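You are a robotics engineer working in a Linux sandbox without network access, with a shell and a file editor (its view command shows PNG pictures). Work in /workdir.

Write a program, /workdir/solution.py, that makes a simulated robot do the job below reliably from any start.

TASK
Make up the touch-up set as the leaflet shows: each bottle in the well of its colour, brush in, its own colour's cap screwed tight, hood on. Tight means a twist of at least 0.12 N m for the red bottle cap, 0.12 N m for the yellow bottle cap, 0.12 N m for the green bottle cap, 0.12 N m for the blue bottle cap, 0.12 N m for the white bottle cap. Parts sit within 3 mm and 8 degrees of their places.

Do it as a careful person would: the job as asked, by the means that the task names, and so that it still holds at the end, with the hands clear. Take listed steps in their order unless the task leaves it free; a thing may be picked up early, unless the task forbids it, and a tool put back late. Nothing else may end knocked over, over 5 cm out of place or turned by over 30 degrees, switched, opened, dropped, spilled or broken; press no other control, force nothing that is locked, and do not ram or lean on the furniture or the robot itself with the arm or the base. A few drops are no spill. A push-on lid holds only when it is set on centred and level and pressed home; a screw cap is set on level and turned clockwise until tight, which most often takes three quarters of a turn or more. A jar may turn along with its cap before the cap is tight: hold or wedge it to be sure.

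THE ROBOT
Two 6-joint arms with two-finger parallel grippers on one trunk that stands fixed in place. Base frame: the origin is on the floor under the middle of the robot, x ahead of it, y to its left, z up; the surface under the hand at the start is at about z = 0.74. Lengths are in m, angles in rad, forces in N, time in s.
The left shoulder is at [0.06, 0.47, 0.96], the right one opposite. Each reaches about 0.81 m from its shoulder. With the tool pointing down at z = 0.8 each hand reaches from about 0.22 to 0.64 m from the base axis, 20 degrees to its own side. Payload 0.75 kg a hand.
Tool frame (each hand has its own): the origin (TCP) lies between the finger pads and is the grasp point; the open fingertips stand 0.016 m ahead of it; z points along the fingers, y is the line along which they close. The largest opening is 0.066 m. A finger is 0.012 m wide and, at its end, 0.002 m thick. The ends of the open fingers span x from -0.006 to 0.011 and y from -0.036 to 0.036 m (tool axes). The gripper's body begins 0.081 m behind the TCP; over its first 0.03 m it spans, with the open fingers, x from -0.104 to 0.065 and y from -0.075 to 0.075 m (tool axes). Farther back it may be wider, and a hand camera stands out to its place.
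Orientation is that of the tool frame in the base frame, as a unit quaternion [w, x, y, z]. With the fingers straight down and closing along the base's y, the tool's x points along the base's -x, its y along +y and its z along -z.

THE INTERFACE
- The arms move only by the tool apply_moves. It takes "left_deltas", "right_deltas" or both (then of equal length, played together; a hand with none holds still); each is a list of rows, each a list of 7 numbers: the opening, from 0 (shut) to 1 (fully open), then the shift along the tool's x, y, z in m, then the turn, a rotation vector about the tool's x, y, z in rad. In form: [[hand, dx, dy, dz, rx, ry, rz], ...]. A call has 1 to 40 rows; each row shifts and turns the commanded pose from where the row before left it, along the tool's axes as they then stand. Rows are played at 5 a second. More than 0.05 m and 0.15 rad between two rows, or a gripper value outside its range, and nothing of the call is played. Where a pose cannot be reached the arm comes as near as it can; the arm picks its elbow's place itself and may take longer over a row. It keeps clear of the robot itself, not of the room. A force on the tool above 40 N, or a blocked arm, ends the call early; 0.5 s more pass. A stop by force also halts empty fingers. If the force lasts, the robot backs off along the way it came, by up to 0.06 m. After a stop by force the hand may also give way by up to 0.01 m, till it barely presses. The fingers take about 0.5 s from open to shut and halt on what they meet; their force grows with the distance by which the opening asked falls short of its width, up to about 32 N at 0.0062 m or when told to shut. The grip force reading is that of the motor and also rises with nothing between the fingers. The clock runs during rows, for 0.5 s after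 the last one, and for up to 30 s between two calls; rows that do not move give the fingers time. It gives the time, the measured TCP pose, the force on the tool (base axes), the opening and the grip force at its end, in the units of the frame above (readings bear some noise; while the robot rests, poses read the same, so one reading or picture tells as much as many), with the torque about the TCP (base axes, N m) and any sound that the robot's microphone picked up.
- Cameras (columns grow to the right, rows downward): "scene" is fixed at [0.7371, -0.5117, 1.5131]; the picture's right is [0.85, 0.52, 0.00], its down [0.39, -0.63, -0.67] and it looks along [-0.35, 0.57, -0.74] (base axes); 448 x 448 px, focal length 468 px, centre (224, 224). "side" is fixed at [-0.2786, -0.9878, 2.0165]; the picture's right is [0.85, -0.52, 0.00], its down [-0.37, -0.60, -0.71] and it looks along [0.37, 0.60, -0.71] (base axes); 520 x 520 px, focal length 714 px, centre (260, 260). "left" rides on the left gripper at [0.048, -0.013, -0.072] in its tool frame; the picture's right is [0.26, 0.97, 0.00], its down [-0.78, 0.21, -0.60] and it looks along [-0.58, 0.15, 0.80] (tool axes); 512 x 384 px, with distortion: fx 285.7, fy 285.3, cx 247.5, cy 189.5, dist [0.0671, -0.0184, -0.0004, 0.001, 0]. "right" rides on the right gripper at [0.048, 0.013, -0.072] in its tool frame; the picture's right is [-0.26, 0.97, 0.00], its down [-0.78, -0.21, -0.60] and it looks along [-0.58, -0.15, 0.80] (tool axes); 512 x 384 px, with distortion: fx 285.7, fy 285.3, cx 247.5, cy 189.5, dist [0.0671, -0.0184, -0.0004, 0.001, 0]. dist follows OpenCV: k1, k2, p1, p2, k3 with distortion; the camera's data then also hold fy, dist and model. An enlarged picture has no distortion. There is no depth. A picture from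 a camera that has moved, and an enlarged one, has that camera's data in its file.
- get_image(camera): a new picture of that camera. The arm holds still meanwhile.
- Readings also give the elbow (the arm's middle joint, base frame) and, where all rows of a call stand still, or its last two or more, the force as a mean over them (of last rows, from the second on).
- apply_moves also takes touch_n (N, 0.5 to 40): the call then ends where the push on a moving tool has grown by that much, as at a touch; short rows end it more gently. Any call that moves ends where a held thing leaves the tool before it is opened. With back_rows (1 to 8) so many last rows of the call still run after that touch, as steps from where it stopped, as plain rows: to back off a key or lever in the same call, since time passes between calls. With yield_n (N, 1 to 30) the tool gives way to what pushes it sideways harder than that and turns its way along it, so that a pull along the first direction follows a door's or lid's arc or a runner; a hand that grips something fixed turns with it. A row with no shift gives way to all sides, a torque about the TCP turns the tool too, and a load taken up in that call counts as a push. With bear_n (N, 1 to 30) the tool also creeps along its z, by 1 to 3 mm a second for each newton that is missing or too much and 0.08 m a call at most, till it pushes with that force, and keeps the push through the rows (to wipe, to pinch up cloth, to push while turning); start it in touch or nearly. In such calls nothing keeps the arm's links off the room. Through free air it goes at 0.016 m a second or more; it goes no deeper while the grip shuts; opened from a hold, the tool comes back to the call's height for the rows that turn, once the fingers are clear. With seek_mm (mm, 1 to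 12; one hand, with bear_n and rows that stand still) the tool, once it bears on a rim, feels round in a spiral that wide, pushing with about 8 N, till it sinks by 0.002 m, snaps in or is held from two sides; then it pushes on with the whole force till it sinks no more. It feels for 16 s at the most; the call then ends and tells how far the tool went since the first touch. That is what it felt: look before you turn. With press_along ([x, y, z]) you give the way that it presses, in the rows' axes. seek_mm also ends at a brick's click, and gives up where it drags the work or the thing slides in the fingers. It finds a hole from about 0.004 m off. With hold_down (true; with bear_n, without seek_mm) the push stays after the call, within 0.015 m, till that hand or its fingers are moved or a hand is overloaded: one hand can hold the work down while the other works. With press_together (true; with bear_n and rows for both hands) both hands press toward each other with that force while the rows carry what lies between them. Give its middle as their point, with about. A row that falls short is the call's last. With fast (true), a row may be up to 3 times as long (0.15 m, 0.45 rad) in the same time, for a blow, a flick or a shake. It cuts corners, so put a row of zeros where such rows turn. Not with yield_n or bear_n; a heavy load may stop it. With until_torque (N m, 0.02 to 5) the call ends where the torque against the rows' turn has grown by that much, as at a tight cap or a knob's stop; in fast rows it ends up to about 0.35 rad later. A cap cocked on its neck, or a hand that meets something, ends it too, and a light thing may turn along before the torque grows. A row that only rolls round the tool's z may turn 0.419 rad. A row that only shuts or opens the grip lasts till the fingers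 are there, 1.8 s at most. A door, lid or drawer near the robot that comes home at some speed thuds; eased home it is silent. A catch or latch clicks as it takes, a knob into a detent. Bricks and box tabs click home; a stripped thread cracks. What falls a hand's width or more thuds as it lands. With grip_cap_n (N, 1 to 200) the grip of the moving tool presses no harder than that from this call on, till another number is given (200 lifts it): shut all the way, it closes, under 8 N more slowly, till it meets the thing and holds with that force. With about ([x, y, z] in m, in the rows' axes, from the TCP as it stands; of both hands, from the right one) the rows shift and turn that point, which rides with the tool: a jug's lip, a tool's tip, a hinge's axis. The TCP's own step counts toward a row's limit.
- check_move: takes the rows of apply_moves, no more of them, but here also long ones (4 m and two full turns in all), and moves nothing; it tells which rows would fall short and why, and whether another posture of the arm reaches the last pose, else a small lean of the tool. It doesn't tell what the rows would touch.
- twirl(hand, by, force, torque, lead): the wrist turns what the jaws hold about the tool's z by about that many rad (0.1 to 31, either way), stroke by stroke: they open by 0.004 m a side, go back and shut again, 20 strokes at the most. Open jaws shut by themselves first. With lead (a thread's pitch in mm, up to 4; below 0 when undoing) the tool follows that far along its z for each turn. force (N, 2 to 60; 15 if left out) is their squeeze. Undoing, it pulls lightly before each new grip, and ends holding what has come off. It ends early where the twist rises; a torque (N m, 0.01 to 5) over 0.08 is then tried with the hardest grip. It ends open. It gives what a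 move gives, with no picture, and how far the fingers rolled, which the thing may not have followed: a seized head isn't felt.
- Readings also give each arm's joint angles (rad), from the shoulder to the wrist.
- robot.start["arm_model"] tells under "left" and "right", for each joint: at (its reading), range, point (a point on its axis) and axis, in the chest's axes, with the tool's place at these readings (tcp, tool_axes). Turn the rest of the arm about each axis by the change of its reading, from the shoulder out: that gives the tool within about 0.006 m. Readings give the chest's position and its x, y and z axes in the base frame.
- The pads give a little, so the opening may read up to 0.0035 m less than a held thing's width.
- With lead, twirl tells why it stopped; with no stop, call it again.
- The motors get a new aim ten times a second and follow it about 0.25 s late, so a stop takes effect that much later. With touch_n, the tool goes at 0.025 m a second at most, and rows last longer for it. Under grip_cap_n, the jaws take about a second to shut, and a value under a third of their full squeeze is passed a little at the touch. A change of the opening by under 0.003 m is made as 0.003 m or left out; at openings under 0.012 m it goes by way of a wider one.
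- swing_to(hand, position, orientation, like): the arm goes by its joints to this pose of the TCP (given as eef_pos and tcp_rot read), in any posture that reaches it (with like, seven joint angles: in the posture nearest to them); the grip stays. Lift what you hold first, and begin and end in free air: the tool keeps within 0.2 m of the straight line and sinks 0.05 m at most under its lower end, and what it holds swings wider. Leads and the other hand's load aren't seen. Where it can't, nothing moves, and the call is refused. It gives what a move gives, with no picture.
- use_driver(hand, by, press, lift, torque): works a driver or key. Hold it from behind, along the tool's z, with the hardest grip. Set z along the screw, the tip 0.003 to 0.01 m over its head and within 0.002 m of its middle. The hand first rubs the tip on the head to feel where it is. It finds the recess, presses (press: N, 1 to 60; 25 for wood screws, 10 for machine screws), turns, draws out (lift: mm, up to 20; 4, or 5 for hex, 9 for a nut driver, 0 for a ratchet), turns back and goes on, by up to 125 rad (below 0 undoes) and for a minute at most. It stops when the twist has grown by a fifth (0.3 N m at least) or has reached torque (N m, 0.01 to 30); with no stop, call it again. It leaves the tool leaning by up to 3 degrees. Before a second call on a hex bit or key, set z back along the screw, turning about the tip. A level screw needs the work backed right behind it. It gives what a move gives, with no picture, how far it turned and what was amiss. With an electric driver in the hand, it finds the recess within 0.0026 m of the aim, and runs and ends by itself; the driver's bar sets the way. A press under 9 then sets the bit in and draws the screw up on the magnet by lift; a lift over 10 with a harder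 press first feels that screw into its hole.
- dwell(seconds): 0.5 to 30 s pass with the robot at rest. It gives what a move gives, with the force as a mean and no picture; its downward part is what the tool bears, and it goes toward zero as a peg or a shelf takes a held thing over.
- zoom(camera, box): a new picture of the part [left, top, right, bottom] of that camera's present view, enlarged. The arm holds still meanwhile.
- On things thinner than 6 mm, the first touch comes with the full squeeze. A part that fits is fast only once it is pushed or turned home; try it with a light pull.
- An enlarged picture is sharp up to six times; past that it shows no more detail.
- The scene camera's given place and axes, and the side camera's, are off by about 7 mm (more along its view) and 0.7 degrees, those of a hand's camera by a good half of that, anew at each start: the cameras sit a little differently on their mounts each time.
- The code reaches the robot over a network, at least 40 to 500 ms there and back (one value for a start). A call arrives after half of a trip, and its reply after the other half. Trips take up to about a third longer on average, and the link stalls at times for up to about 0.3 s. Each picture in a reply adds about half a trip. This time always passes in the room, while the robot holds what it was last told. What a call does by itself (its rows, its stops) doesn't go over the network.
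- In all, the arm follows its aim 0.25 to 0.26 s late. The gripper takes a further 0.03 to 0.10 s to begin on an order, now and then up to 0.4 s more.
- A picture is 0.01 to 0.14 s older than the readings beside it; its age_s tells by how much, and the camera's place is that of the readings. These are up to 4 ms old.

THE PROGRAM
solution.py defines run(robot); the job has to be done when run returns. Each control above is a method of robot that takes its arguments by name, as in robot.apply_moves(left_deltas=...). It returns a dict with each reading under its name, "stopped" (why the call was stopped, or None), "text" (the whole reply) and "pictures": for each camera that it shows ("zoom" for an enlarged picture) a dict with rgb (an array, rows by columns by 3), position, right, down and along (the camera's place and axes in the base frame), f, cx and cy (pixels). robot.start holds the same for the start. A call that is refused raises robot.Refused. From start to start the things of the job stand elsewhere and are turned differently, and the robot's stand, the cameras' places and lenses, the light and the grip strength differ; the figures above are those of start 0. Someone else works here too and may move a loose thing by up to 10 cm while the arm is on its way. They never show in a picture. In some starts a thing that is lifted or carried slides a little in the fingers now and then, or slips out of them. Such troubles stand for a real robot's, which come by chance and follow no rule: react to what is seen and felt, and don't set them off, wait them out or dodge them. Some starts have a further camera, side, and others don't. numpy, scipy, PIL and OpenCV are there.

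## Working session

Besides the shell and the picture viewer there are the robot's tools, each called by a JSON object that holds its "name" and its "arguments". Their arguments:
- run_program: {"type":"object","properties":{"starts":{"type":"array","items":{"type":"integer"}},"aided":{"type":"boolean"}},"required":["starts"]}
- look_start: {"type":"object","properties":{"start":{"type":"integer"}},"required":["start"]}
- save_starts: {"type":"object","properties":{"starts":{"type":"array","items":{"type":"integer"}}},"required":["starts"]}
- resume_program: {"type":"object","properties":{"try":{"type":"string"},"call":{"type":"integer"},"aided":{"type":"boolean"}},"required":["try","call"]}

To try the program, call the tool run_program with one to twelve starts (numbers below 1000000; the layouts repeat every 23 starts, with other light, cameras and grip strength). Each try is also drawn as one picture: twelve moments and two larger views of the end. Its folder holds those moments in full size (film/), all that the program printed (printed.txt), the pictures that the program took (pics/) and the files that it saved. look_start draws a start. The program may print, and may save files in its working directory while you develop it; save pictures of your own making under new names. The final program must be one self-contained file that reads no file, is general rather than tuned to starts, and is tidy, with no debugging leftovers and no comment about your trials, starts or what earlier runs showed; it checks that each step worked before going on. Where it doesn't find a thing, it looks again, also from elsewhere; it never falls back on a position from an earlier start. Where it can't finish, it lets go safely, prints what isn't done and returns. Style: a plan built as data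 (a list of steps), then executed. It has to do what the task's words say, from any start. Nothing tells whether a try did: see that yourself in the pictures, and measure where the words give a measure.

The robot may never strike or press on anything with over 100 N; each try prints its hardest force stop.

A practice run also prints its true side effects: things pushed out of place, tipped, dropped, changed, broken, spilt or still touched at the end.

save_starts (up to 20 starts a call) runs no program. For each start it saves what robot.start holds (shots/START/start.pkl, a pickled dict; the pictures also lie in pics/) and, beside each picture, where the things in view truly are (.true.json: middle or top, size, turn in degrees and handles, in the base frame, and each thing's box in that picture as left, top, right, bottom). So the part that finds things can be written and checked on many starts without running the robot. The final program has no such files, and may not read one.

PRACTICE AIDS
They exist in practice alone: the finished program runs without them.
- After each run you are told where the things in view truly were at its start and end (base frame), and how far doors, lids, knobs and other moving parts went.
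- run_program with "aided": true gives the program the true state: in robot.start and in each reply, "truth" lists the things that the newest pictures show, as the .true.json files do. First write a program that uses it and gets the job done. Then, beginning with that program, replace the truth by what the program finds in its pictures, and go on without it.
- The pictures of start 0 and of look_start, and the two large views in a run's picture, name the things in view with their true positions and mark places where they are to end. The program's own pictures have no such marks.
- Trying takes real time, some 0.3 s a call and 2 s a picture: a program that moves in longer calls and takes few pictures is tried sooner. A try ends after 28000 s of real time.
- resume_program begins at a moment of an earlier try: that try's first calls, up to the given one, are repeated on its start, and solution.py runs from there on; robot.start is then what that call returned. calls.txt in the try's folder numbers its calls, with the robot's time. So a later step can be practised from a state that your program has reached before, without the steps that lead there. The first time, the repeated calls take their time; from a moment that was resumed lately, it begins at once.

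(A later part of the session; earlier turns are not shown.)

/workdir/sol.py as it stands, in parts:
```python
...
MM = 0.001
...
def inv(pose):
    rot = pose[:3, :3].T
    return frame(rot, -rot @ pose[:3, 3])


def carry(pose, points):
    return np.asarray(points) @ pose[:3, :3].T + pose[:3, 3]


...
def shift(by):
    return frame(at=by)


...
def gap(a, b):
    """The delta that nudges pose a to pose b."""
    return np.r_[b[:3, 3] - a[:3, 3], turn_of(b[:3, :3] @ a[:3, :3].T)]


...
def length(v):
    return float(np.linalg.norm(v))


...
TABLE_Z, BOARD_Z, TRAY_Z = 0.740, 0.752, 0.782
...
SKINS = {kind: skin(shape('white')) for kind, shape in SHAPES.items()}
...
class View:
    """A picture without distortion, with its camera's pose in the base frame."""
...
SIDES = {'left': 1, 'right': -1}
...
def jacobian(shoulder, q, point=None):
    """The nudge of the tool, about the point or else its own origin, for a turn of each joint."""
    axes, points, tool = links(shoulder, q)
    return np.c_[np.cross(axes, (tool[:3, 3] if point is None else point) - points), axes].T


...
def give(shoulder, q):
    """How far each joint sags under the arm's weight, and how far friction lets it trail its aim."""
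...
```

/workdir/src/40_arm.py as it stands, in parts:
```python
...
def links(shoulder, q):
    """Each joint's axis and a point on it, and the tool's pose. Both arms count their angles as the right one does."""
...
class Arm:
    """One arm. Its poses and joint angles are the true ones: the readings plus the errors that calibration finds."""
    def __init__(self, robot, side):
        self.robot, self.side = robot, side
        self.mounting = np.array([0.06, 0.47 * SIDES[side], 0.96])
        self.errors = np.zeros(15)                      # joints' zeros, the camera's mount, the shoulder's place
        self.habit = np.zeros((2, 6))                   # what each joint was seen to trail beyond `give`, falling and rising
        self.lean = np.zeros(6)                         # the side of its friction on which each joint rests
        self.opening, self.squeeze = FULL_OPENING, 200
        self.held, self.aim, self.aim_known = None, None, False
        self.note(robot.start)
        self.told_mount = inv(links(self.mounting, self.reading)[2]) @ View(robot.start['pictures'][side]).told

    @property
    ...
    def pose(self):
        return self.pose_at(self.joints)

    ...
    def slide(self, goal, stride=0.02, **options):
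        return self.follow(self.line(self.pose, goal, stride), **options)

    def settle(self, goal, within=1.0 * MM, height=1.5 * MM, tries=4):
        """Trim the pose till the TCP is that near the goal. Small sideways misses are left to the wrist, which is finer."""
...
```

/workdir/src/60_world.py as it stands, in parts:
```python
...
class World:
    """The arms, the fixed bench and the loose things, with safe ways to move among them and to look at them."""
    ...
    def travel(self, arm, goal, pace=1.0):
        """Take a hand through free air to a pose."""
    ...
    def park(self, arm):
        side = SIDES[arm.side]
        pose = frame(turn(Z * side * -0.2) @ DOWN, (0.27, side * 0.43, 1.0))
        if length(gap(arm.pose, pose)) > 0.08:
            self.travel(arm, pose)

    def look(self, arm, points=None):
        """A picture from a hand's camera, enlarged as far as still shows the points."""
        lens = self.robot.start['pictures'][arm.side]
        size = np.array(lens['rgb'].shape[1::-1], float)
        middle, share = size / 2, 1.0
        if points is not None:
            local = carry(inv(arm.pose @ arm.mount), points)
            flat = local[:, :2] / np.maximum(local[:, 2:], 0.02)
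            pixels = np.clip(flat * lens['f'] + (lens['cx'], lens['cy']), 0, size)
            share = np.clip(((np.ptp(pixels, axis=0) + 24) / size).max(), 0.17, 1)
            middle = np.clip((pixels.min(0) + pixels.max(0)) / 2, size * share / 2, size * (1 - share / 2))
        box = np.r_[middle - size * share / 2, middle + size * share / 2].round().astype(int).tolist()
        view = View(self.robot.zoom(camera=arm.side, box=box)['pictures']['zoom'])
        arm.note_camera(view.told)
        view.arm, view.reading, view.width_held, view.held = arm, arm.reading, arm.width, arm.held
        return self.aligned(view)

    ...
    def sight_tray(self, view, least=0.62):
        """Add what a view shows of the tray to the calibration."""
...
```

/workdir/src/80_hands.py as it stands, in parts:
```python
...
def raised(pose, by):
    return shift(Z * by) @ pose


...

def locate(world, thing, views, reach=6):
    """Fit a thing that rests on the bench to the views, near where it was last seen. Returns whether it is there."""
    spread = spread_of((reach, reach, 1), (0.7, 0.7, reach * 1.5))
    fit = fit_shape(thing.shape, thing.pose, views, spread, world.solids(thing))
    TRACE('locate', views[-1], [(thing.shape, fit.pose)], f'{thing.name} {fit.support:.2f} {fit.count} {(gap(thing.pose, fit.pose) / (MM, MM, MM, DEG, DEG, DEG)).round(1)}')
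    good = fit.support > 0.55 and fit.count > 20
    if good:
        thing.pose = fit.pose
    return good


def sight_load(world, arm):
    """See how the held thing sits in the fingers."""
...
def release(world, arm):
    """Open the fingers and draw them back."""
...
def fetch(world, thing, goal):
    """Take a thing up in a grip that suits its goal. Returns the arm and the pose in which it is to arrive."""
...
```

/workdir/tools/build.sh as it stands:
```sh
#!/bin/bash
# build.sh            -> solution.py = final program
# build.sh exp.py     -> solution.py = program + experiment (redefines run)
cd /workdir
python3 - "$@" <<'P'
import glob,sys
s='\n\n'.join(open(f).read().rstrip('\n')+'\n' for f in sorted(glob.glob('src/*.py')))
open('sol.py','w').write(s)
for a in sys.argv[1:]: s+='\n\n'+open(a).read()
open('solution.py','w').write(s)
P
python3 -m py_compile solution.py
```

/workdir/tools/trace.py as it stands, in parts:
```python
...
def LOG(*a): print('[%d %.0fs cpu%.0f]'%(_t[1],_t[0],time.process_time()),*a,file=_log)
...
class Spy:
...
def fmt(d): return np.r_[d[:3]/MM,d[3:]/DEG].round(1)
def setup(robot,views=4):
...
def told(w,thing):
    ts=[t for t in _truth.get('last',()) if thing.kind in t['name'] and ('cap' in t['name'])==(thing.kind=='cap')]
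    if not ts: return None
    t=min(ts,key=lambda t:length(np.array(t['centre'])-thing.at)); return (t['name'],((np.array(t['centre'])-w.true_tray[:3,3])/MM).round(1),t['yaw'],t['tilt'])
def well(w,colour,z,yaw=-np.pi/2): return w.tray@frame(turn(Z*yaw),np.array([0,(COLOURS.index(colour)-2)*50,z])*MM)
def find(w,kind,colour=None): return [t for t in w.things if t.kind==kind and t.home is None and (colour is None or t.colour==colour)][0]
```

View /workdir/view/a.png

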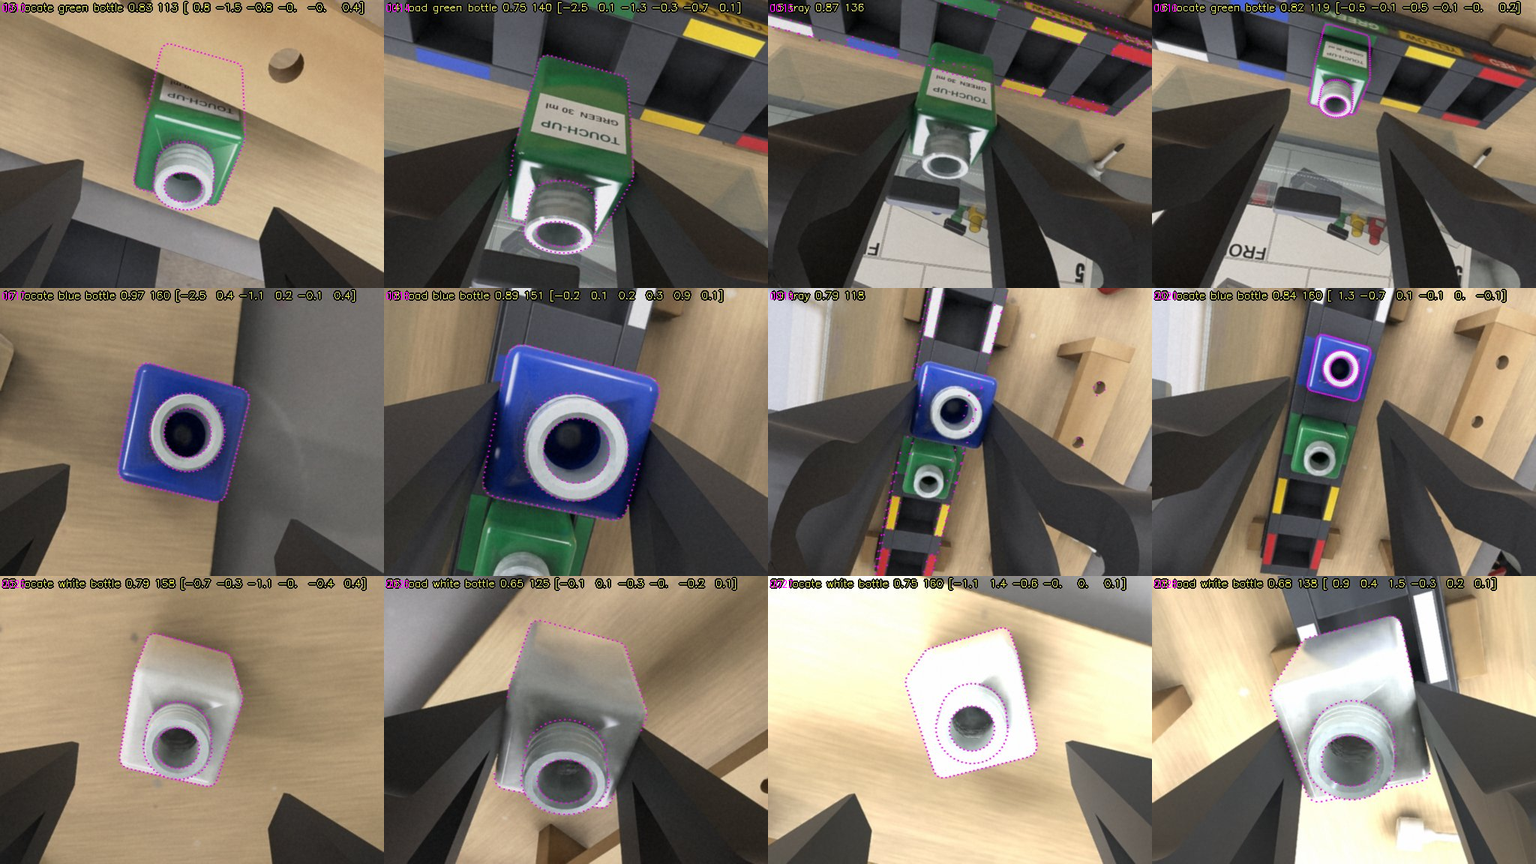

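```bash
cd /workdir; python3 - <<'E'
s=open('src/40_arm.py').read()
s=s.replace('''        self.told_mount = inv(links(self.mounting, self.reading)[2]) @ View(robot.start['pictures'][side]).told
''','''        self.lens = robot.start['pictures'][side]
        self.told_mount = inv(links(self.mounting, self.reading)[2]) @ View(self.lens).told
''')
open('src/40_arm.py','w').write(s)
s=open('src/60_world.py').read()
s=s.replace("lens = self.robot.start['pictures'][arm.side]","lens = arm.lens")
open('src/60_world.py','w').write(s)
E
cat >> tools/trace.py <<'E'
_rec=open('plays.pkl','wb'); _play=Arm.play; _nc=Arm.note_camera
def play(s,aims,**o):
    a0,r0=s.aim,s.reading; out=_play(s,aims,**o)
    pickle.dump(dict(k='play',n=_t[1],t=_t[0],side=s.side,aim0=a0,r0=r0,aims=np.array(aims),r=s.reading,F=s.reply[s.side+'_contact_force'],T=s.torque,o=o,held=s.held and s.held.kind,stop=out,habit=s.habit.copy(),fn=[sys._getframe(i).f_code.co_name for i in (1,2)]),_rec); _rec.flush(); return out
def note_camera(s,told):
    _nc(s,told); pickle.dump(dict(k='cam',n=_t[1],side=s.side,r=s.reading),_rec)
Arm.play=play; Arm.note_camera=note_camera
def save(w,name):
    r=w.robot; w.robot=None
    for a in w.arms.values(): a.robot=None
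    import copyreg,io
    class P(pickle.Pickler):
        def persistent_id(s,o):
            if isinstance(o,type) and o.__name__ in globals() and globals()[o.__name__] is o and o.__module__==World.__module__: return o.__name__
    with open(name+'.pkl','wb') as f: P(f,2).dump((w,_t[1]))
    w.robot=r
    for a in w.arms.values(): a.robot=r
    LOG('SAVED',name)
def load(path,robot):
    class U(pickle.Unpickler):
        def persistent_load(s,i): return globals()[i]
    w,n=U(open(path,'rb')).load(); _t[1]=n; w.robot=Spy(robot)
    for a in w.arms.values(): a.robot=w.robot
    return w
def FT(arm): return np.array(arm.reply[arm.side+'_contact_force']),arm.torque
E
cat > /tmp/e3.py <<'E'
def bottles(w):
    for c in ('green','blue','yellow','white','red'):
        t=find(w,'bottle',c)
        arm,end=fetch(w,t,well(w,c,10))
        w.travel(arm,raised(end,.045)@inv(t.in_hand)); sight_load(w,arm); w.sight_tray(w.look(arm))
        end=well(w,c,10); G=lambda h: raised(end,h*MM)@inv(t.in_hand); miss=lambda h: fmt(gap(raised(end,h*MM),arm.pose@t.in_hand))
        for k in range(4):
            arm.slide(G(24),.01); LOG('above',miss(24))
            arm.settle(G(24),1.2*MM,4*MM,2)
            arm.slide(G(9),.005); LOG('entered?',miss(9),*FT(arm))
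            if (arm.pose@t.in_hand)[2,3]<end[2,3]+.014: break
        arm.slide(G(-1),.005); LOG('bottom',miss(0),*FT(arm))
        release(w,arm); t.home=c; t.pose=end
        locate(w,t,[w.look(arm,carry(end,SKINS['bottle']*1.3))],3); LOG('seen',fmt(gap(end,t.pose)),told(w,t))
def brushes(w):
    for c in ('green','blue','yellow','white','red'):
        b=[t for t in w.things if t.kind=='bottle' and t.home==c][0]
        t=min([t for t in w.things if t.kind=='brush' and t.home is None],key=lambda t:length(t.at-b.at))
        try:
            seat=shift(b.at*(1,1,0)+Z*(TRAY_Z+.0235))
            arm,end=fetch(w,t,raised(seat,.004)); end=raised(end,-.004)
            G=lambda h: raised(end,h*MM)@inv(t.in_hand); miss=lambda h: fmt(gap(raised(end,h*MM),arm.pose@t.in_hand))
            w.travel(arm,G(62)); sight_load(w,arm); w.look(arm)
            for h in (48,30,12,2):
                arm.slide(G(h),.008); LOG('h',h,miss(h),*FT(arm))
                if h==48: arm.settle(G(h),1.2*MM,4*MM,2); LOG('settled',miss(h))
            release(w,arm); t.home=c; t.pose=end
            locate(w,t,[w.look(arm,carry(end,SKINS['brush']*1.3))],3); LOG('seen',fmt(gap(end,t.pose)),told(w,t))
        except Trouble as e: LOG('TROUBLE',e); t.home='x'
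def run(robot):
    w=setup(robot); bottles(w); save(w,'bottles'); brushes(w); save(w,'brushes')
    for arm in w.arms.values(): w.park(arm)
E
sed -i 's/def locate(world, thing, views, reach=6)/def locate(world, thing, views, reach=7)/' src/80_hands.py
tools/build.sh tools/trace.py /tmp/e3.py
```

```text
(no output)
```

{"name": "run_program", "arguments": {"starts": [18,3], "aided": true}}

```text
start 18: the program ran to its end; ended at 403 s after 252 calls; force stops 0; side effects: none; picture: runs/014_start18/film.png
truly, at the start (base frame, m): red touch-up bottle middle [0.355, 0.191, 0.78], turned -169.0 degrees; brush insert middle [0.369, 0.261, 0.76], turned -35.0 degrees; yellow touch-up bottle middle [0.307, 0.26, 0.78], turned 165.0 degrees; brush insert middle [0.304, 0.095, 0.76], turned 57.0 degrees; green touch-up bottle middle [0.347, 0.001, 0.78], turned 99.0 degrees; brush insert middle [0.502, -0.177, 0.76], turned -109.0 degrees; blue touch-up bottle middle [0.527, 0.371, 0.78], turned 172.0 degrees; brush insert middle [0.579, 0.218, 0.76], turned 99.0 degrees; white touch-up bottle middle [0.512, 0.299, 0.78], turned 70.0 degrees; brush insert middle [0.56, -0.217, 0.76], turned -131.0 degrees; clear hood middle [0.57, 0.03, 0.801], turned -90.0 degrees; red bottle cap middle [0.378, -0.137, 0.765], turned -7.0 degrees; yellow bottle cap middle [0.421, -0.254, 0.765], turned -90.0 degrees; green bottle cap middle [0.409, -0.325, 0.765], turned 75.0 degrees; blue bottle cap middle [0.555, -0.311, 0.765], turned 114.0 degrees; white bottle cap middle [0.469, -0.32, 0.765], turned -178.0 degrees
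truly, at the end (base frame, m): red touch-up bottle middle [0.486, 0.131, 0.792], turned -90.0 degrees; brush insert middle [0.487, 0.131, 0.806], turned 27.0 degrees; yellow touch-up bottle middle [0.486, 0.08, 0.792], turned -90.0 degrees; brush insert middle [0.485, 0.031, 0.806], turned 93.0 degrees; green touch-up bottle middle [0.485, 0.031, 0.792], turned -90.0 degrees; brush insert middle [0.486, -0.02, 0.806], turned 179.0 degrees; blue touch-up bottle middle [0.485, -0.02, 0.792], turned -90.0 degrees; brush insert middle [0.486, 0.08, 0.806], turned 64.0 degrees; white touch-up bottle middle [0.484, -0.069, 0.792], turned -90.0 degrees; brush insert middle [0.484, -0.07, 0.806], turned 178.0 degrees; clear hood middle [0.57, 0.03, 0.801], turned -90.0 degrees; red bottle cap middle [0.378, -0.137, 0.765], turned -7.0 degrees; yellow bottle cap middle [0.421, -0.254, 0.765], turned -90.0 degrees; green bottle cap middle [0.409, -0.325, 0.765], turned 75.0 degrees; blue bottle cap middle [0.555, -0.311, 0.765], turned 114.0 degrees; white bottle cap middle [0.469, -0.32, 0.765], turned -178.0 degrees

start 3: the program ran to its end; ended at 398 s after 255 calls; force stops 0; side effects: none; picture: runs/014_start3/film.png
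truly, at the start (base frame, m): red touch-up bottle middle [0.336, 0.391, 0.78], turned 9.0 degrees; brush insert middle [0.58, 0.388, 0.76], turned 38.0 degrees; yellow touch-up bottle middle [0.511, 0.391, 0.78], turned -14.0 degrees; brush insert middle [0.324, 0.047, 0.76], turned 86.0 degrees; green touch-up bottle middle [0.417, 0.455, 0.78], turned 168.0 degrees; brush insert middle [0.523, -0.157, 0.76], turned 40.0 degrees; blue touch-up bottle middle [0.33, 0.319, 0.78], turned 131.0 degrees; brush insert middle [0.33, -0.197, 0.76], turned -155.0 degrees; white touch-up bottle middle [0.494, 0.477, 0.78], turned -16.0 degrees; brush insert middle [0.53, 0.34, 0.76], turned -100.0 degrees; clear hood middle [0.57, 0.13, 0.801], turned -90.0 degrees; red bottle cap middle [0.418, -0.011, 0.765], turned 168.0 degrees; yellow bottle cap middle [0.554, -0.213, 0.765], turned 101.0 degrees; green bottle cap middle [0.287, -0.055, 0.765], turned 37.0 degrees; blue bottle cap middle [0.389, -0.218, 0.765], turned 110.0 degrees; white bottle cap middle [0.32, -0.145, 0.765], turned 152.0 degrees
truly, at the end (base frame, m): red touch-up bottle middle [0.487, 0.229, 0.792], turned -90.0 degrees; brush insert middle [0.487, 0.229, 0.806], turned 96.0 degrees; yellow touch-up bottle middle [0.487, 0.179, 0.792], turned -90.0 degrees; brush insert middle [0.485, 0.13, 0.806], turned 64.0 degrees; green touch-up bottle middle [0.486, 0.129, 0.792], turned -90.0 degrees; brush insert middle [0.488, 0.079, 0.806], turned 100.0 degrees; blue touch-up bottle middle [0.487, 0.079, 0.792], turned -90.0 degrees; brush insert middle [0.487, 0.028, 0.806], turned 101.0 degrees; white touch-up bottle middle [0.487, 0.029, 0.792], turned -90.0 degrees; brush insert middle [0.487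, 0.179, 0.806], turned 99.0 degrees; clear hood middle [0.571, 0.13, 0.801], turned -90.0 degrees; red bottle cap middle [0.419, -0.011, 0.765], turned 168.0 degrees; yellow bottle cap middle [0.556, -0.213, 0.765], turned 100.0 degrees; green bottle cap middle [0.288, -0.055, 0.765], turned 37.0 degrees; blue bottle cap middle [0.39, -0.218, 0.765], turned 109.0 degrees; white bottle cap middle [0.321, -0.145, 0.765], turned 152.0 degrees
```

```bash
cd /workdir
grep -E "entered|bottom|TROUBLE|STOP|SOUND" runs/014_start3/log.txt | cut -c1-150; sed -n '/SAVED bottles/,$p' runs/014_start3/log.txt | cut -c1-170 | head -64; grep SAVED runs/014*/log.txt
```

```text
[42 64s cpu3] entered? [-0.3 -0.1 -1.6 -0.  -0.2  0.2] [ 2.1 -1.2  1.7] [ 0.15  0.14 -0.02]
[43 65s cpu3] bottom [-1.4  0.3 -1.8  0.2  0.2 -0.2] [-5.2  3.6  2.2] [ 0.14  0.13 -0.03]
[58 86s cpu3] entered? [-1.4  1.1 -2.1  0.5  0.6 -0.1] [-3.5  3.2  1. ] [0.1  0.19 0.03]
[59 88s cpu3] bottom [1.  0.3 0.1 0.1 0.2 0. ] [-0.1 -0.3  1.8] [ 0.21  0.12 -0.02]
[73 108s cpu4] entered? [ 0.2 -0.2 -0.8  0.  -0.2 -0.1] [-5.1  2.5  0.6] [0.07 0.17 0.05]
[74 109s cpu4] bottom [-0.2 -0.4 -1.4  0.  -0.   0. ] [ 1.3 -1.4  2. ] [0.15 0.16 0.  ]
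[88 130s cpu4] entered? [-1.9  0.6 -2.3  0.2 -0.  -0.2] [-7.5  7.4  0.7] [-0.01 -0.05 -0.02]
[89 132s cpu4] bottom [ 0.6  0.1 -1.  -0.2 -0.1 -0.2] [-3.1  3.2  1.3] [ 0.14  0.16 -0.01]
[105 154s cpu5] entered? [-0.3  0.4 -0.2  0.1  0.1 -0.1] [ 1.8 -1.4  2.5] [0.04 0.17 0.03]
[106 155s cpu5] bottom [-0.3  0.8 -2.3  0.2  0.1 -0. ] [ 2.5 -0.5  1.9] [0.09 0.19 0.03]
[109 158s cpu5] SAVED bottles
[109 158s cpu7] plan brush 29.3 left face0 pitch97.5 to [0.546 0.439 0.76 ] | left face0 pitch60.0 to [0.481 0.127 0.81 ] checks 228
[111 164s cpu7] pic 33 locate brush 0.94 132 [ 3.8  1.8  0.4  0.  -0.  -0.1]
[114 168s cpu7] at grip [-1.2 -0.1 -0.6 -0.2 -0.1  0.1]
[115 169s cpu7] take brush width 14.5 of 16.0
[118 175s cpu7] pic 34 load brush 0.69 94 [ 0.6 -0.2  0.3  0.  -0.1  0. ]
[120 178s cpu7] down [-0.9 -1.7  1.6  0.  -0.1 -0. ]
[122 180s cpu7] plan brush 16.8 left face0 pitch60.0 to [0.481 0.127 0.81 ] checks 4
[124 183s cpu7] pic 35 locate brush 0.86 100 [ 1.3  1.2 -0.3  0.1  0.1 -0. ]
[126 186s cpu7] at grip [ 0.  -0.5 -0.4  0.1 -0.   0.1]
[127 187s cpu7] take brush width 14.5 of 16.0
[130 194s cpu7] pic 36 load brush 0.83 71 [ 0.7 -0.4  1.5  0.1  0.5  0.2]
[132 196s cpu7] h 48 [ 0.9 -1.2  0.8 -0.4 -0.2 -0.2] [ 0.9 -1.5  3. ] [ 0.01  0.21 -0.1 ]
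[133 197s cpu7] settled [ 0.5 -0.6  0.4 -0.7 -0.4  0.3]
[134 198s cpu7] h 30 [-0.2  0.8 -0.6 -0.  -0.1  0.3] [-1.2  0.3  3. ] [-0.01  0.17 -0.15]
[135 200s cpu7] h 12 [-0.1  0.7 -0.9  0.1 -0.1  0.2] [-3.9  4.6  3.1] [-0.02  0.22 -0.01]
[136 201s cpu7] h 2 [-0.2  0.9 -0.6  0.  -0.1  0.3] [-2.7  4.2  3. ] [-0.02  0.23 -0.06]
[139 204s cpu7] pic 37 locate brush 0.77 70 [ 0.6 -0.6  0.6  0.1 -0.   0. ]
[139 204s cpu7] seen [ 0.6 -0.6  0.6  0.1 -0.   0. ] ('brush insert', array([ 0.,  0., 24.]), 64.0, 0)
[139 204s cpu7] plan brush 23.3 right face0 pitch60.0 to [0.483 0.076 0.81 ] checks 4
[142 215s cpu8] pic 38 locate brush 0.95 102 [ 4.2 -0.7  0.2  0.1  0.1  0.2]
[146 220s cpu8] at grip [-0.2  0.1  1.5 -0.6 -0.3  1. ]
[147 221s cpu8] take brush width 14.5 of 16.0
[150 227s cpu8] pic 39 load brush 0.76 70 [ 0.5  0.3  0.1 -0.4 -0.3 -0.7]
[152 229s cpu8] h 48 [ 1.1 -0.9 -3.9 -0.3  0.3 -0.4] [-0.1 -0.6  2.1] [-0.1   0.02 -0.14]
[154 231s cpu8] settled [ 1.8 -3.1 -3.5 -0.2  0.1 -0.3]
[155 232s cpu8] h 30 [ 0.1  0.7 -0.5  0.1 -0.  -0.1] [-2.9 -8.7  2.6] [-0.06 -0.07 -0.09]
[156 233s cpu8] h 12 [-1.6 -0.3 -6.1 -0.4  0.3 -0.1] [-1.3 -1.8  2.2] [-0.05  0.03 -0.2 ]
[157 235s cpu8] h 2 [ 1.3 -0.9 -1.2 -0.1  0.1  0.3] [-0.5 -0.5  3.2] [ 0.   -0.04 -0.17]
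[160 237s cpu8] pic 40 locate brush 0.91 45 [-0.1  1.1  0.3 -0.1 -0.  -0.7]
[160 237s cpu8] seen [-0.1  1.1  0.3 -0.1 -0.  -0.7] ('brush insert', array([  3., -51.,  24.]), 100.0, 0)
[160 237s cpu9] plan brush 28.3 left face0 pitch90.0 to [0.561 0.304 0.76 ] | left face0 pitch60.0 to [0.483 0.177 0.81 ] checks 187
[163 248s cpu10] pic 41 locate brush 0.73 128 [-2.2  3.6  0.   0.   0.1 -1.2]
[165 251s cpu10] at grip [-0.8  0.4 -1.   0.1  0.3 -0.2]
[166 252s cpu10] take brush width 14.5 of 16.0
[169 257s cpu10] pic 42 load brush 0.79 87 [ 1.  -0.1  3.8 -0.1  8.2 -0.3]
[171 260s cpu10] down [ 0.1 -1.2  2.5 -0.   0.   0. ]
[173 263s cpu10] plan brush 16.7 left face0 pitch60.0 to [0.483 0.177 0.81 ] checks 4
[175 265s cpu10] pic 43 locate brush 0.88 101 [ 1.9  1.2 -0.2  0.1  0.  -0.2]
[177 268s cpu10] at grip [ 0.5  0.3 -0.  -0.3  0.2  0. ]
[178 269s cpu10] take brush width 14.5 of 16.0
[181 276s cpu10] pic 44 load brush 0.84 73 [ 0.7 -0.4  0.8  0.2  0.1  0.3]
[183 278s cpu10] h 48 [-1.1  1.2 -2.3 -0.   0.4 -0.1] [ 1.6 -0.6  3.9] [-0.04  0.19 -0.07]
[184 279s cpu10] settled [-0.  -0.5 -0.6 -0.   0.  -0.4]
[185 281s cpu10] h 30 [-1.4  0.8 -0.5  0.2  0.  -0.1] [ 0.1 -0.7  2.4] [ 0.03  0.17 -0.07]
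[186 282s cpu10] h 12 [ 0.3  1.3 -0.7  0.5 -0.1  0.3] [-2.9  4.4  3.2] [ 0.02  0.17 -0.1 ]
[187 283s cpu10] h 2 [ 0.4 -0.8  1.5  0.1 -0.1  0. ] [-3.8  3.8  3.1] [-0.04 -0.17  0.12]
[190 286s cpu10] pic 45 locate brush 0.88 45 [ 0.6 -1.2  0.4  0.1 -0.  -0.4]
[190 286s cpu10] seen [ 0.6 -1.2  0.4  0.1 -0.  -0.4] ('brush insert', array([ 2., 49., 24.]), 99.0, 0)
[190 286s cpu11] plan brush 29.7 right face0 pitch97.5 to [ 0.373 -0.093  0.76 ] | left face0 pitch60.0 to [0.483 0.027 0.81 ] checks 118
[193 297s cpu11] pic 46 locate brush 0.70 132 [-0.8  2.3  0.1  0.1  0.   0.2]
[197 302s cpu11] at grip [-0.1  1.  -0.   0.  -0.2  0.1]
[198 303s cpu11] take brush width 14.5 of 16.0
[201 307s cpu11] pic 47 load brush 0.67 95 [-0.4 -0.2  2.8 -0.   7.5  0.3]
[203 310s cpu11] down [ 1.   0.8  0.6  0.1 -0.3 -0. ]
[205 312s cpu12] plan brush 16.7 left face0 pitch60.0 to [0.483 0.027 0.81 ] checks 4
[208 320s cpu12] pic 48 locate brush 0.86 105 [ 1.2  0.7  0.9 -0.  -0.  -0.4]
[212 325s cpu12] at grip [-0.7 -0.3  1.6 -0.1  0.1  0.1]
[213 326s cpu12] take brush width 14.5 of 16.0
[216 334s cpu12] pic 49 load brush 0.82 70 [ 1.5 -0.3 -0.3  0.1  0.1  0.2]
[218 336s cpu12] h 48 [ 0.3  0.1  0.7 -0.   0.1 -0.1] [ 0.3 -1.   1.9] [ 0.05 -0.05  0.16]
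[218 336s cpu12] settled [ 0.3  0.1  0.7 -0.   0.1 -0.1]
[219 337s cpu12] h 30 [-0.8  0.7 -2.5  0.3  0.4  0. ] [0.2 3.3 2.5] [-0.08  0.16 -0.15]
[220 338s cpu12] h 12 [-0.2  0.2 -0.6 -0.   0.   0.2] [-2.   5.6  3.2] [-0.06  0.14 -0.12]
runs/014_start18/log.txt:[132 204s cpu6] SAVED bottles
runs/014_start18/log.txt:[251 398s cpu12] SAVED brushes
runs/014_start3/log.txt:[109 158s cpu5] SAVED bottles
runs/014_start3/log.txt:[254 392s cpu14] SAVED brushes
```

```bash
cd /workdir; cat > /tmp/j1.py <<'E'
import sys,pickle; sys.path.insert(0,'/workdir')
from sol import *
np.set_printoptions(precision=2,suppress=True,linewidth=200)
def recs(d):
    f=open(d+'/plays.pkl','rb'); out=[]
    while True:
        try: out.append(pickle.load(f))
        except EOFError: return out
if __name__=='__main__':
  for d in sys.argv[1:]:
    R=[r for r in recs(d) if r['k']=='play']
    for side in SIDES:
        E=[];T=[]
        for r in R:
            if r['side']!=side: continue
            sh=np.array([.06,.47*SIDES[side],.96]); J=jacobian(sh,r['r'])
            T.append(J.T@np.r_[r['F'],r['T']]); E.append(r['r']-r['aims'][-1]-give(sh,r['r'])[0])
        E=np.array(E);T=np.array(T)
        print(d,side,len(E))
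        for j in range(6):
            A=np.c_[E[:,j],np.ones(len(E))]; c=np.linalg.lstsq(A,T[:,j],rcond=None)[0]
            print('  j',j,'k %.0f off %.2f'%tuple(c),'res %.2f'%np.std(A@c-T[:,j]),'sdT %.2f'%T[:,j].std(),'sdE %.1f'%(E[:,j].std()*1e3),'corr %.2f'%np.corrcoef(E[:,j],T[:,j])[0,1], np.percentile(T[:,j],[10,30,50,70,90]),np.percentile(E[:,j]*1e3,[10,30,50,70,90]))
E
python3 /tmp/j1.py runs/014_start3 runs/014_start18
```

```text
runs/014_start3 left 155
  j 0 k 2 off -0.00 res 0.38 sdT 0.38 sdE 3.5 corr 0.02 [-0.45 -0.22 -0.03  0.16  0.5 ] [-4.24 -2.11 -1.15  1.09  3.92]
  j 1 k 39 off 0.30 res 1.11 sdT 1.33 sdE 18.9 corr 0.55 [-1.54 -1.02 -0.16  0.38  1.79] [-26.76 -23.1  -20.76 -17.44  21.81]
  j 2 k 141 off 0.10 res 1.17 sdT 1.62 sdE 7.9 corr 0.69 [-1.61 -0.95  0.33  1.26  2.43] [-7.73 -3.88  1.12  5.79 11.9 ]
  j 3 k 9 off -0.02 res 0.17 sdT 0.18 sdE 4.2 corr 0.22 [-0.24 -0.12 -0.01  0.09  0.23] [-3.47 -1.14  0.77  2.27  5.7 ]
  j 4 k 13 off 0.32 res 0.96 sdT 0.96 sdE 5.7 corr 0.08 [-0.71 -0.14  0.14  0.87  1.57] [-6.65 -1.74  0.55  3.74  7.79]
  j 5 k 0 off -0.00 res 0.03 sdT 0.03 sdE 5.3 corr 0.08 [-0.04 -0.02 -0.    0.01  0.04] [-5.3  -1.23  0.73  3.93  7.75]
runs/014_start3 right 38
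  j 0 k 9 off 0.03 res 0.70 sdT 0.70 sdE 3.1 corr 0.04 [-0.73 -0.16 -0.    0.15  0.82] [-1.65  0.22  1.53  2.42  4.41]
  j 1 k 39 off 0.01 res 1.18 sdT 1.42 sdE 20.7 corr 0.56 [-1.61 -0.95 -0.42  0.24  1.34] [-34.35 -24.75 -18.28   9.68  18.73]
  j 2 k 64 off -0.27 res 1.24 sdT 1.43 sdE 11.2 corr 0.50 [-1.76 -1.05 -0.21  0.68  1.91] [-10.57  -3.01   1.94   5.74  16.6 ]
  j 3 k 1 off 0.01 res 0.21 sdT 0.21 sdE 4.3 corr 0.03 [-0.23 -0.08  0.02  0.07  0.3 ] [-3.56 -0.73  0.97  2.67  7.57]
  j 4 k -3 off 0.24 res 1.18 sdT 1.18 sdE 6.7 corr -0.02 [-1.11 -0.53  0.24  0.78  1.86] [-6.61 -2.73  0.23  3.86  7.78]
  j 5 k 1 off 0.01 res 0.03 sdT 0.03 sdE 4.8 corr 0.16 [-0.03 -0.01  0.    0.02  0.06] [-5.7  -2.66  1.23  3.23  7.19]
runs/014_start18 left 123
  j 0 k 36 off -0.04 res 0.38 sdT 0.39 sdE 3.2 corr 0.29 [-0.55 -0.18 -0.05  0.12  0.42] [-3.57 -1.26  0.79  2.26  4.59]
  j 1 k 44 off 0.09 res 1.54 sdT 1.80 sdE 21.0 corr 0.52 [-1.71 -1.07 -0.4   0.17  1.74] [-30.44 -24.22 -21.2   11.7   20.86]
  j 2 k 89 off -0.51 res 1.47 sdT 1.68 sdE 9.2 corr 0.48 [-2.14 -1.04 -0.35  0.73  1.94] [-6.42 -2.51  1.87  7.72 13.31]
  j 3 k 12 off -0.00 res 0.14 sdT 0.15 sdE 4.6 corr 0.36 [-0.2  -0.08 -0.01  0.05  0.18] [-6.   -3.35 -0.49  1.5   3.86]
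  j 4 k 15 off 0.02 res 1.06 sdT 1.07 sdE 6.2 corr 0.09 [-1.24 -0.37 -0.08  0.34  1.6 ] [-7.99 -4.23 -0.74  2.44  5.58]
  j 5 k 1 off -0.00 res 0.03 sdT 0.03 sdE 5.8 corr 0.17 [-0.04 -0.02 -0.    0.02  0.04] [-5.57 -1.38  1.78  4.4   7.42]
runs/014_start18 right 69
  j 0 k 4 off -0.04 res 0.59 sdT 0.59 sdE 3.6 corr 0.03 [-0.78 -0.39 -0.    0.26  0.73] [-4.21 -0.57  1.64  2.98  4.34]
  j 1 k 30 off 0.22 res 1.07 sdT 1.23 sdE 20.2 corr 0.49 [-1.18 -0.57 -0.09  0.33  1.41] [-25.62 -23.09 -21.45 -17.67  22.87]
  j 2 k 126 off 0.33 res 1.24 sdT 1.57 sdE 7.7 corr 0.62 [-1.77 -0.8   0.76  1.49  2.35] [-10.75  -3.3    1.34   4.92   8.3 ]
  j 3 k 10 off 0.06 res 0.19 sdT 0.21 sdE 6.8 corr 0.33 [-0.25 -0.04  0.04  0.15  0.31] [-11.11  -3.25  -1.6    1.64   5.71]
  j 4 k 35 off 0.28 res 1.02 sdT 1.03 sdE 5.1 corr 0.17 [-1.11 -0.26  0.37  1.04  1.63] [-5.1  -1.99  2.12  4.13  8.22]
  j 5 k 1 off 0.00 res 0.04 sdT 0.04 sdE 8.1 corr 0.13 [-0.03 -0.01  0.01  0.02  0.05] [-8.84 -3.16  0.6   2.78 12.03]
```

```bash
cd /workdir; cat > /tmp/j2.py <<'E'
import sys; sys.path.insert(0,'/tmp')
from j1 import *
R=[r for r in recs('runs/014_start3') if r['k']=='play']
print([(r['n'],r['fn'][1],r['F']) for r in R if length(np.array(r['F'])-(0,0,0))>9])
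for d in ('runs/014_start3','runs/014_start18'):
  A=recs(d)
  for side in SIDES:
    sh=np.array([.06,.47*SIDES[side],.96]); rows=[]
    for i,r in enumerate(A):
        if r['k']!='play' or r['side']!=side: continue
        nx=A[i+1] if i+1<len(A) else None
        later=nx['r'] if nx and nx['k']=='cam' and nx['side']==side else np.full(6,np.nan)
        a=np.vstack([r['aim0'],r['aims']]); 
        rows.append(np.r_[r['r']-r['r0'],r['r']-a[-1]-give(sh,r['r'])[0],a[-1]-a[-2],later-r['r'],give(sh,r['r'])[1],a[-1]-a[0]])
    rows=np.array(rows).reshape(-1,6,6)*1e3
    print(d,side)
    for j in range(6):
        mv,e,la,lt,tr,tot=rows[:,:,j].T; out=[]
        for lo,hi in ((-1e4,-100),(-100,-20),(-20,-3),(3,20),(20,100),(100,1e4)):
            m=(mv>lo)&(mv<=hi)
            out.append('%5.1f±%3.1f(%2d)'%(np.median(e[m]+np.sign(mv[m])*tr[m]),1.48*np.median(abs(e[m]-np.median(e[m]))),m.sum()) if m.any() else ' '*13)
        k=np.isfinite(lt)&(abs(mv)>3)
        print('  j',j,*out,'creep %.1f'%np.mean(lt[k]*np.sign(mv[k])))
E
python3 /tmp/j2.py
```

```text
[(22, 'travel', [-6.6, -8.2, -1.4]), (28, 'travel', [-9.2, -9.8, -0.1]), (37, 'travel', [-10.3, 7.6, -1.6]), (44, 'release', [-8.3, 7.0, 1.3]), (53, 'travel', [-9.1, 8.7, -1.1]), (69, 'travel', [-7.8, 5.9, 0.1]), (84, 'travel', [-9.5, 9.0, -0.8]), (88, 'slide', [-7.5, 7.4, 0.7]), (90, 'release', [-9.3, 8.1, 1.0]), (91, 'slide', [11.1, -10.7, -1.9]), (99, 'travel', [-8.4, 4.6, -1.6]), (120, 'slide', [-2.8, 1.6, 9.1]), (141, 'travel', [-12.6, -4.3, 1.2]), (145, 'settle', [-0.3, -0.7, 9.3]), (146, 'settle', [-12.6, -4.9, 8.3]), (154, 'settle', [4.7, 11.5, -3.2]), (155, 'slide', [-2.9, -8.7, 2.6]), (159, 'slide', [3.7, 8.5, -3.9]), (168, 'travel', [-9.6, 3.6, -0.3]), (170, 'slide', [9.6, -2.9, -3.5]), (171, 'slide', [2.3, -0.1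, 10.3]), (173, 'slide', [8.2, -2.6, -3.3]), (174, 'travel', [8.6, -1.7, -3.5]), (203, 'slide', [-4.3, -6.6, 5.8]), (209, 'slide', [-3.9, 9.3, 2.5]), (210, 'slide', [-3.8, 9.4, 2.6]), (211, 'settle', [-4.0, 10.0, 3.0]), (225, 'travel', [-12.5, 2.3, 0.8]), (227, 'slide', [-9.9, 2.3, 1.4]), (240, 'slide', [10.7, -0.5, -2.3])]
runs/014_start3 left
  j 0  -0.4±2.0(13)  -0.3±1.6( 9)  -3.5±1.0(10)  -0.9±2.3(16)  -0.4±1.4( 4)   0.9±2.7(17) creep 0.4
  j 1   1.3±13.1(21)   3.7±4.2(19)   6.1±4.9( 4)  -3.8±4.8(17)  -3.8±3.2(47)  -3.3±5.0(14) creep 0.7
  j 2  -1.7±10.2(13)  -0.9±5.3(20)  -1.8±1.9(19)   4.3±3.5(24)   4.9±6.6(17)   2.1±3.9(19) creep 0.2
  j 3   0.4±3.1(13)  -2.2±1.0( 8)  -2.2±3.7(25)   3.6±1.7(23)   3.0±4.9(19)   4.4±4.9(10) creep 0.7
  j 4  -0.6±3.6(19)  -0.2±5.3(37)  -2.1±2.8(17)   1.3±5.9(11)   0.8±4.3(20)   0.7±3.7(23) creep 1.6
  j 5   0.2±4.8(19)  -1.1±7.0(19)  -4.0±2.0(22)   5.3±4.0(36)   5.1±5.4( 8)   2.5±1.9(17) creep 0.3
runs/014_start3 right
  j 0   1.8±0.6( 5)                -0.2±1.2( 4)   2.7±1.8( 9)   1.9±1.3( 4)   0.0±0.7( 4) creep -0.2
  j 1  -2.6±6.4( 6)   2.6±2.1( 4)  -1.7±1.7( 2)  -8.4±10.4( 8)   2.7±4.2( 5)  -4.9±3.4( 6) creep 0.8
  j 2   3.2±7.6( 5)  -3.5±1.0( 2)  -2.7±0.0( 2)   6.7±13.6( 8)  11.0±15.4( 5)   4.0±5.4( 6) creep 2.2
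  j 3  -2.7±3.0( 5)   1.0±3.2( 7)  -4.0±2.5( 6)   3.8±3.7( 8)                 0.8±2.1( 4) creep -3.3
  j 4  -5.9±3.6( 5)  -4.3±5.4( 6)  -1.3±4.8(10)   5.1±3.0( 2)  -1.0±1.9( 3)   2.1±4.6( 7) creep 2.7
  j 5   0.9±3.0( 5)  -4.3±4.3( 2)  -3.3±2.8( 3)   6.8±4.9( 8)   0.6±2.7( 6)   2.9±6.3( 8) creep -3.1
runs/014_start18 left
  j 0   1.3±1.9(11)   1.2±0.6( 4)  -0.3±2.4(17)   2.3±1.3(13)   1.7±4.1( 7)  -1.1±3.7(11) creep -0.7
  j 1   0.2±8.9(14)   0.1±3.3(19)   0.2±7.0( 4)  -7.1±6.6(16)  -4.0±4.7(31)  -3.5±5.1(11) creep 0.1
  j 2   4.5±9.5(11)  -0.3±6.3(17)  -1.6±5.6(14)   6.0±5.6(22)   8.3±8.0(14)   4.3±3.3(15) creep 1.8
  j 3  -1.9±1.4( 8)  -3.5±3.8( 9)  -3.2±3.2(20)   2.5±2.5(21)   2.1±9.4(12)  -0.6±1.8( 9) creep 0.2
  j 4  -3.8±6.8(15)  -3.5±4.8(31)  -3.8±5.5(19)   2.7±5.5(14)   1.3±4.4(15)  -0.7±5.2(15) creep 0.8
  j 5   1.6±6.1(13)  -4.6±11.3(11)  -2.2±5.6(21)   4.2±4.0(15)   5.8±4.6( 7)  -0.0±4.5(13) creep 0.4
runs/014_start18 right
  j 0   0.8±2.8(11)   0.4±0.7( 4)  -0.9±1.1( 7)   1.4±0.9( 3)   0.3±0.0( 1)  -1.1±1.4( 6) creep -0.5
  j 1   1.9±4.8(11)   6.9±3.4( 6)   2.2±0.4( 3)  -3.0±3.0(11)  -4.1±2.3(16)  -2.7±2.7( 6) creep 1.2
  j 2  -1.7±4.3( 6)  -4.1±9.5( 6)  -4.0±3.9(15)   4.9±6.7(10)   6.4±1.6( 4)  -3.2±3.1(11) creep 0.5
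  j 3   0.7±3.8( 7)  -6.4±4.0( 7)  -1.0±3.9(11)   3.0±2.3( 7)  -2.6±9.8(12)   1.3±1.1( 6) creep 0.8
  j 4  -0.8±5.0( 7)   3.3±3.0( 9)  -2.8±2.4( 8)   1.0±4.7( 8)   2.7±2.5(11)   6.4±0.5( 6) creep 1.0
  j 5  -3.6±6.2(10)   7.3±6.9(11)  -3.7±1.2( 8)   3.4±4.7(10)   6.3±2.1( 3)  -1.8±3.6( 7) creep 4.0
```

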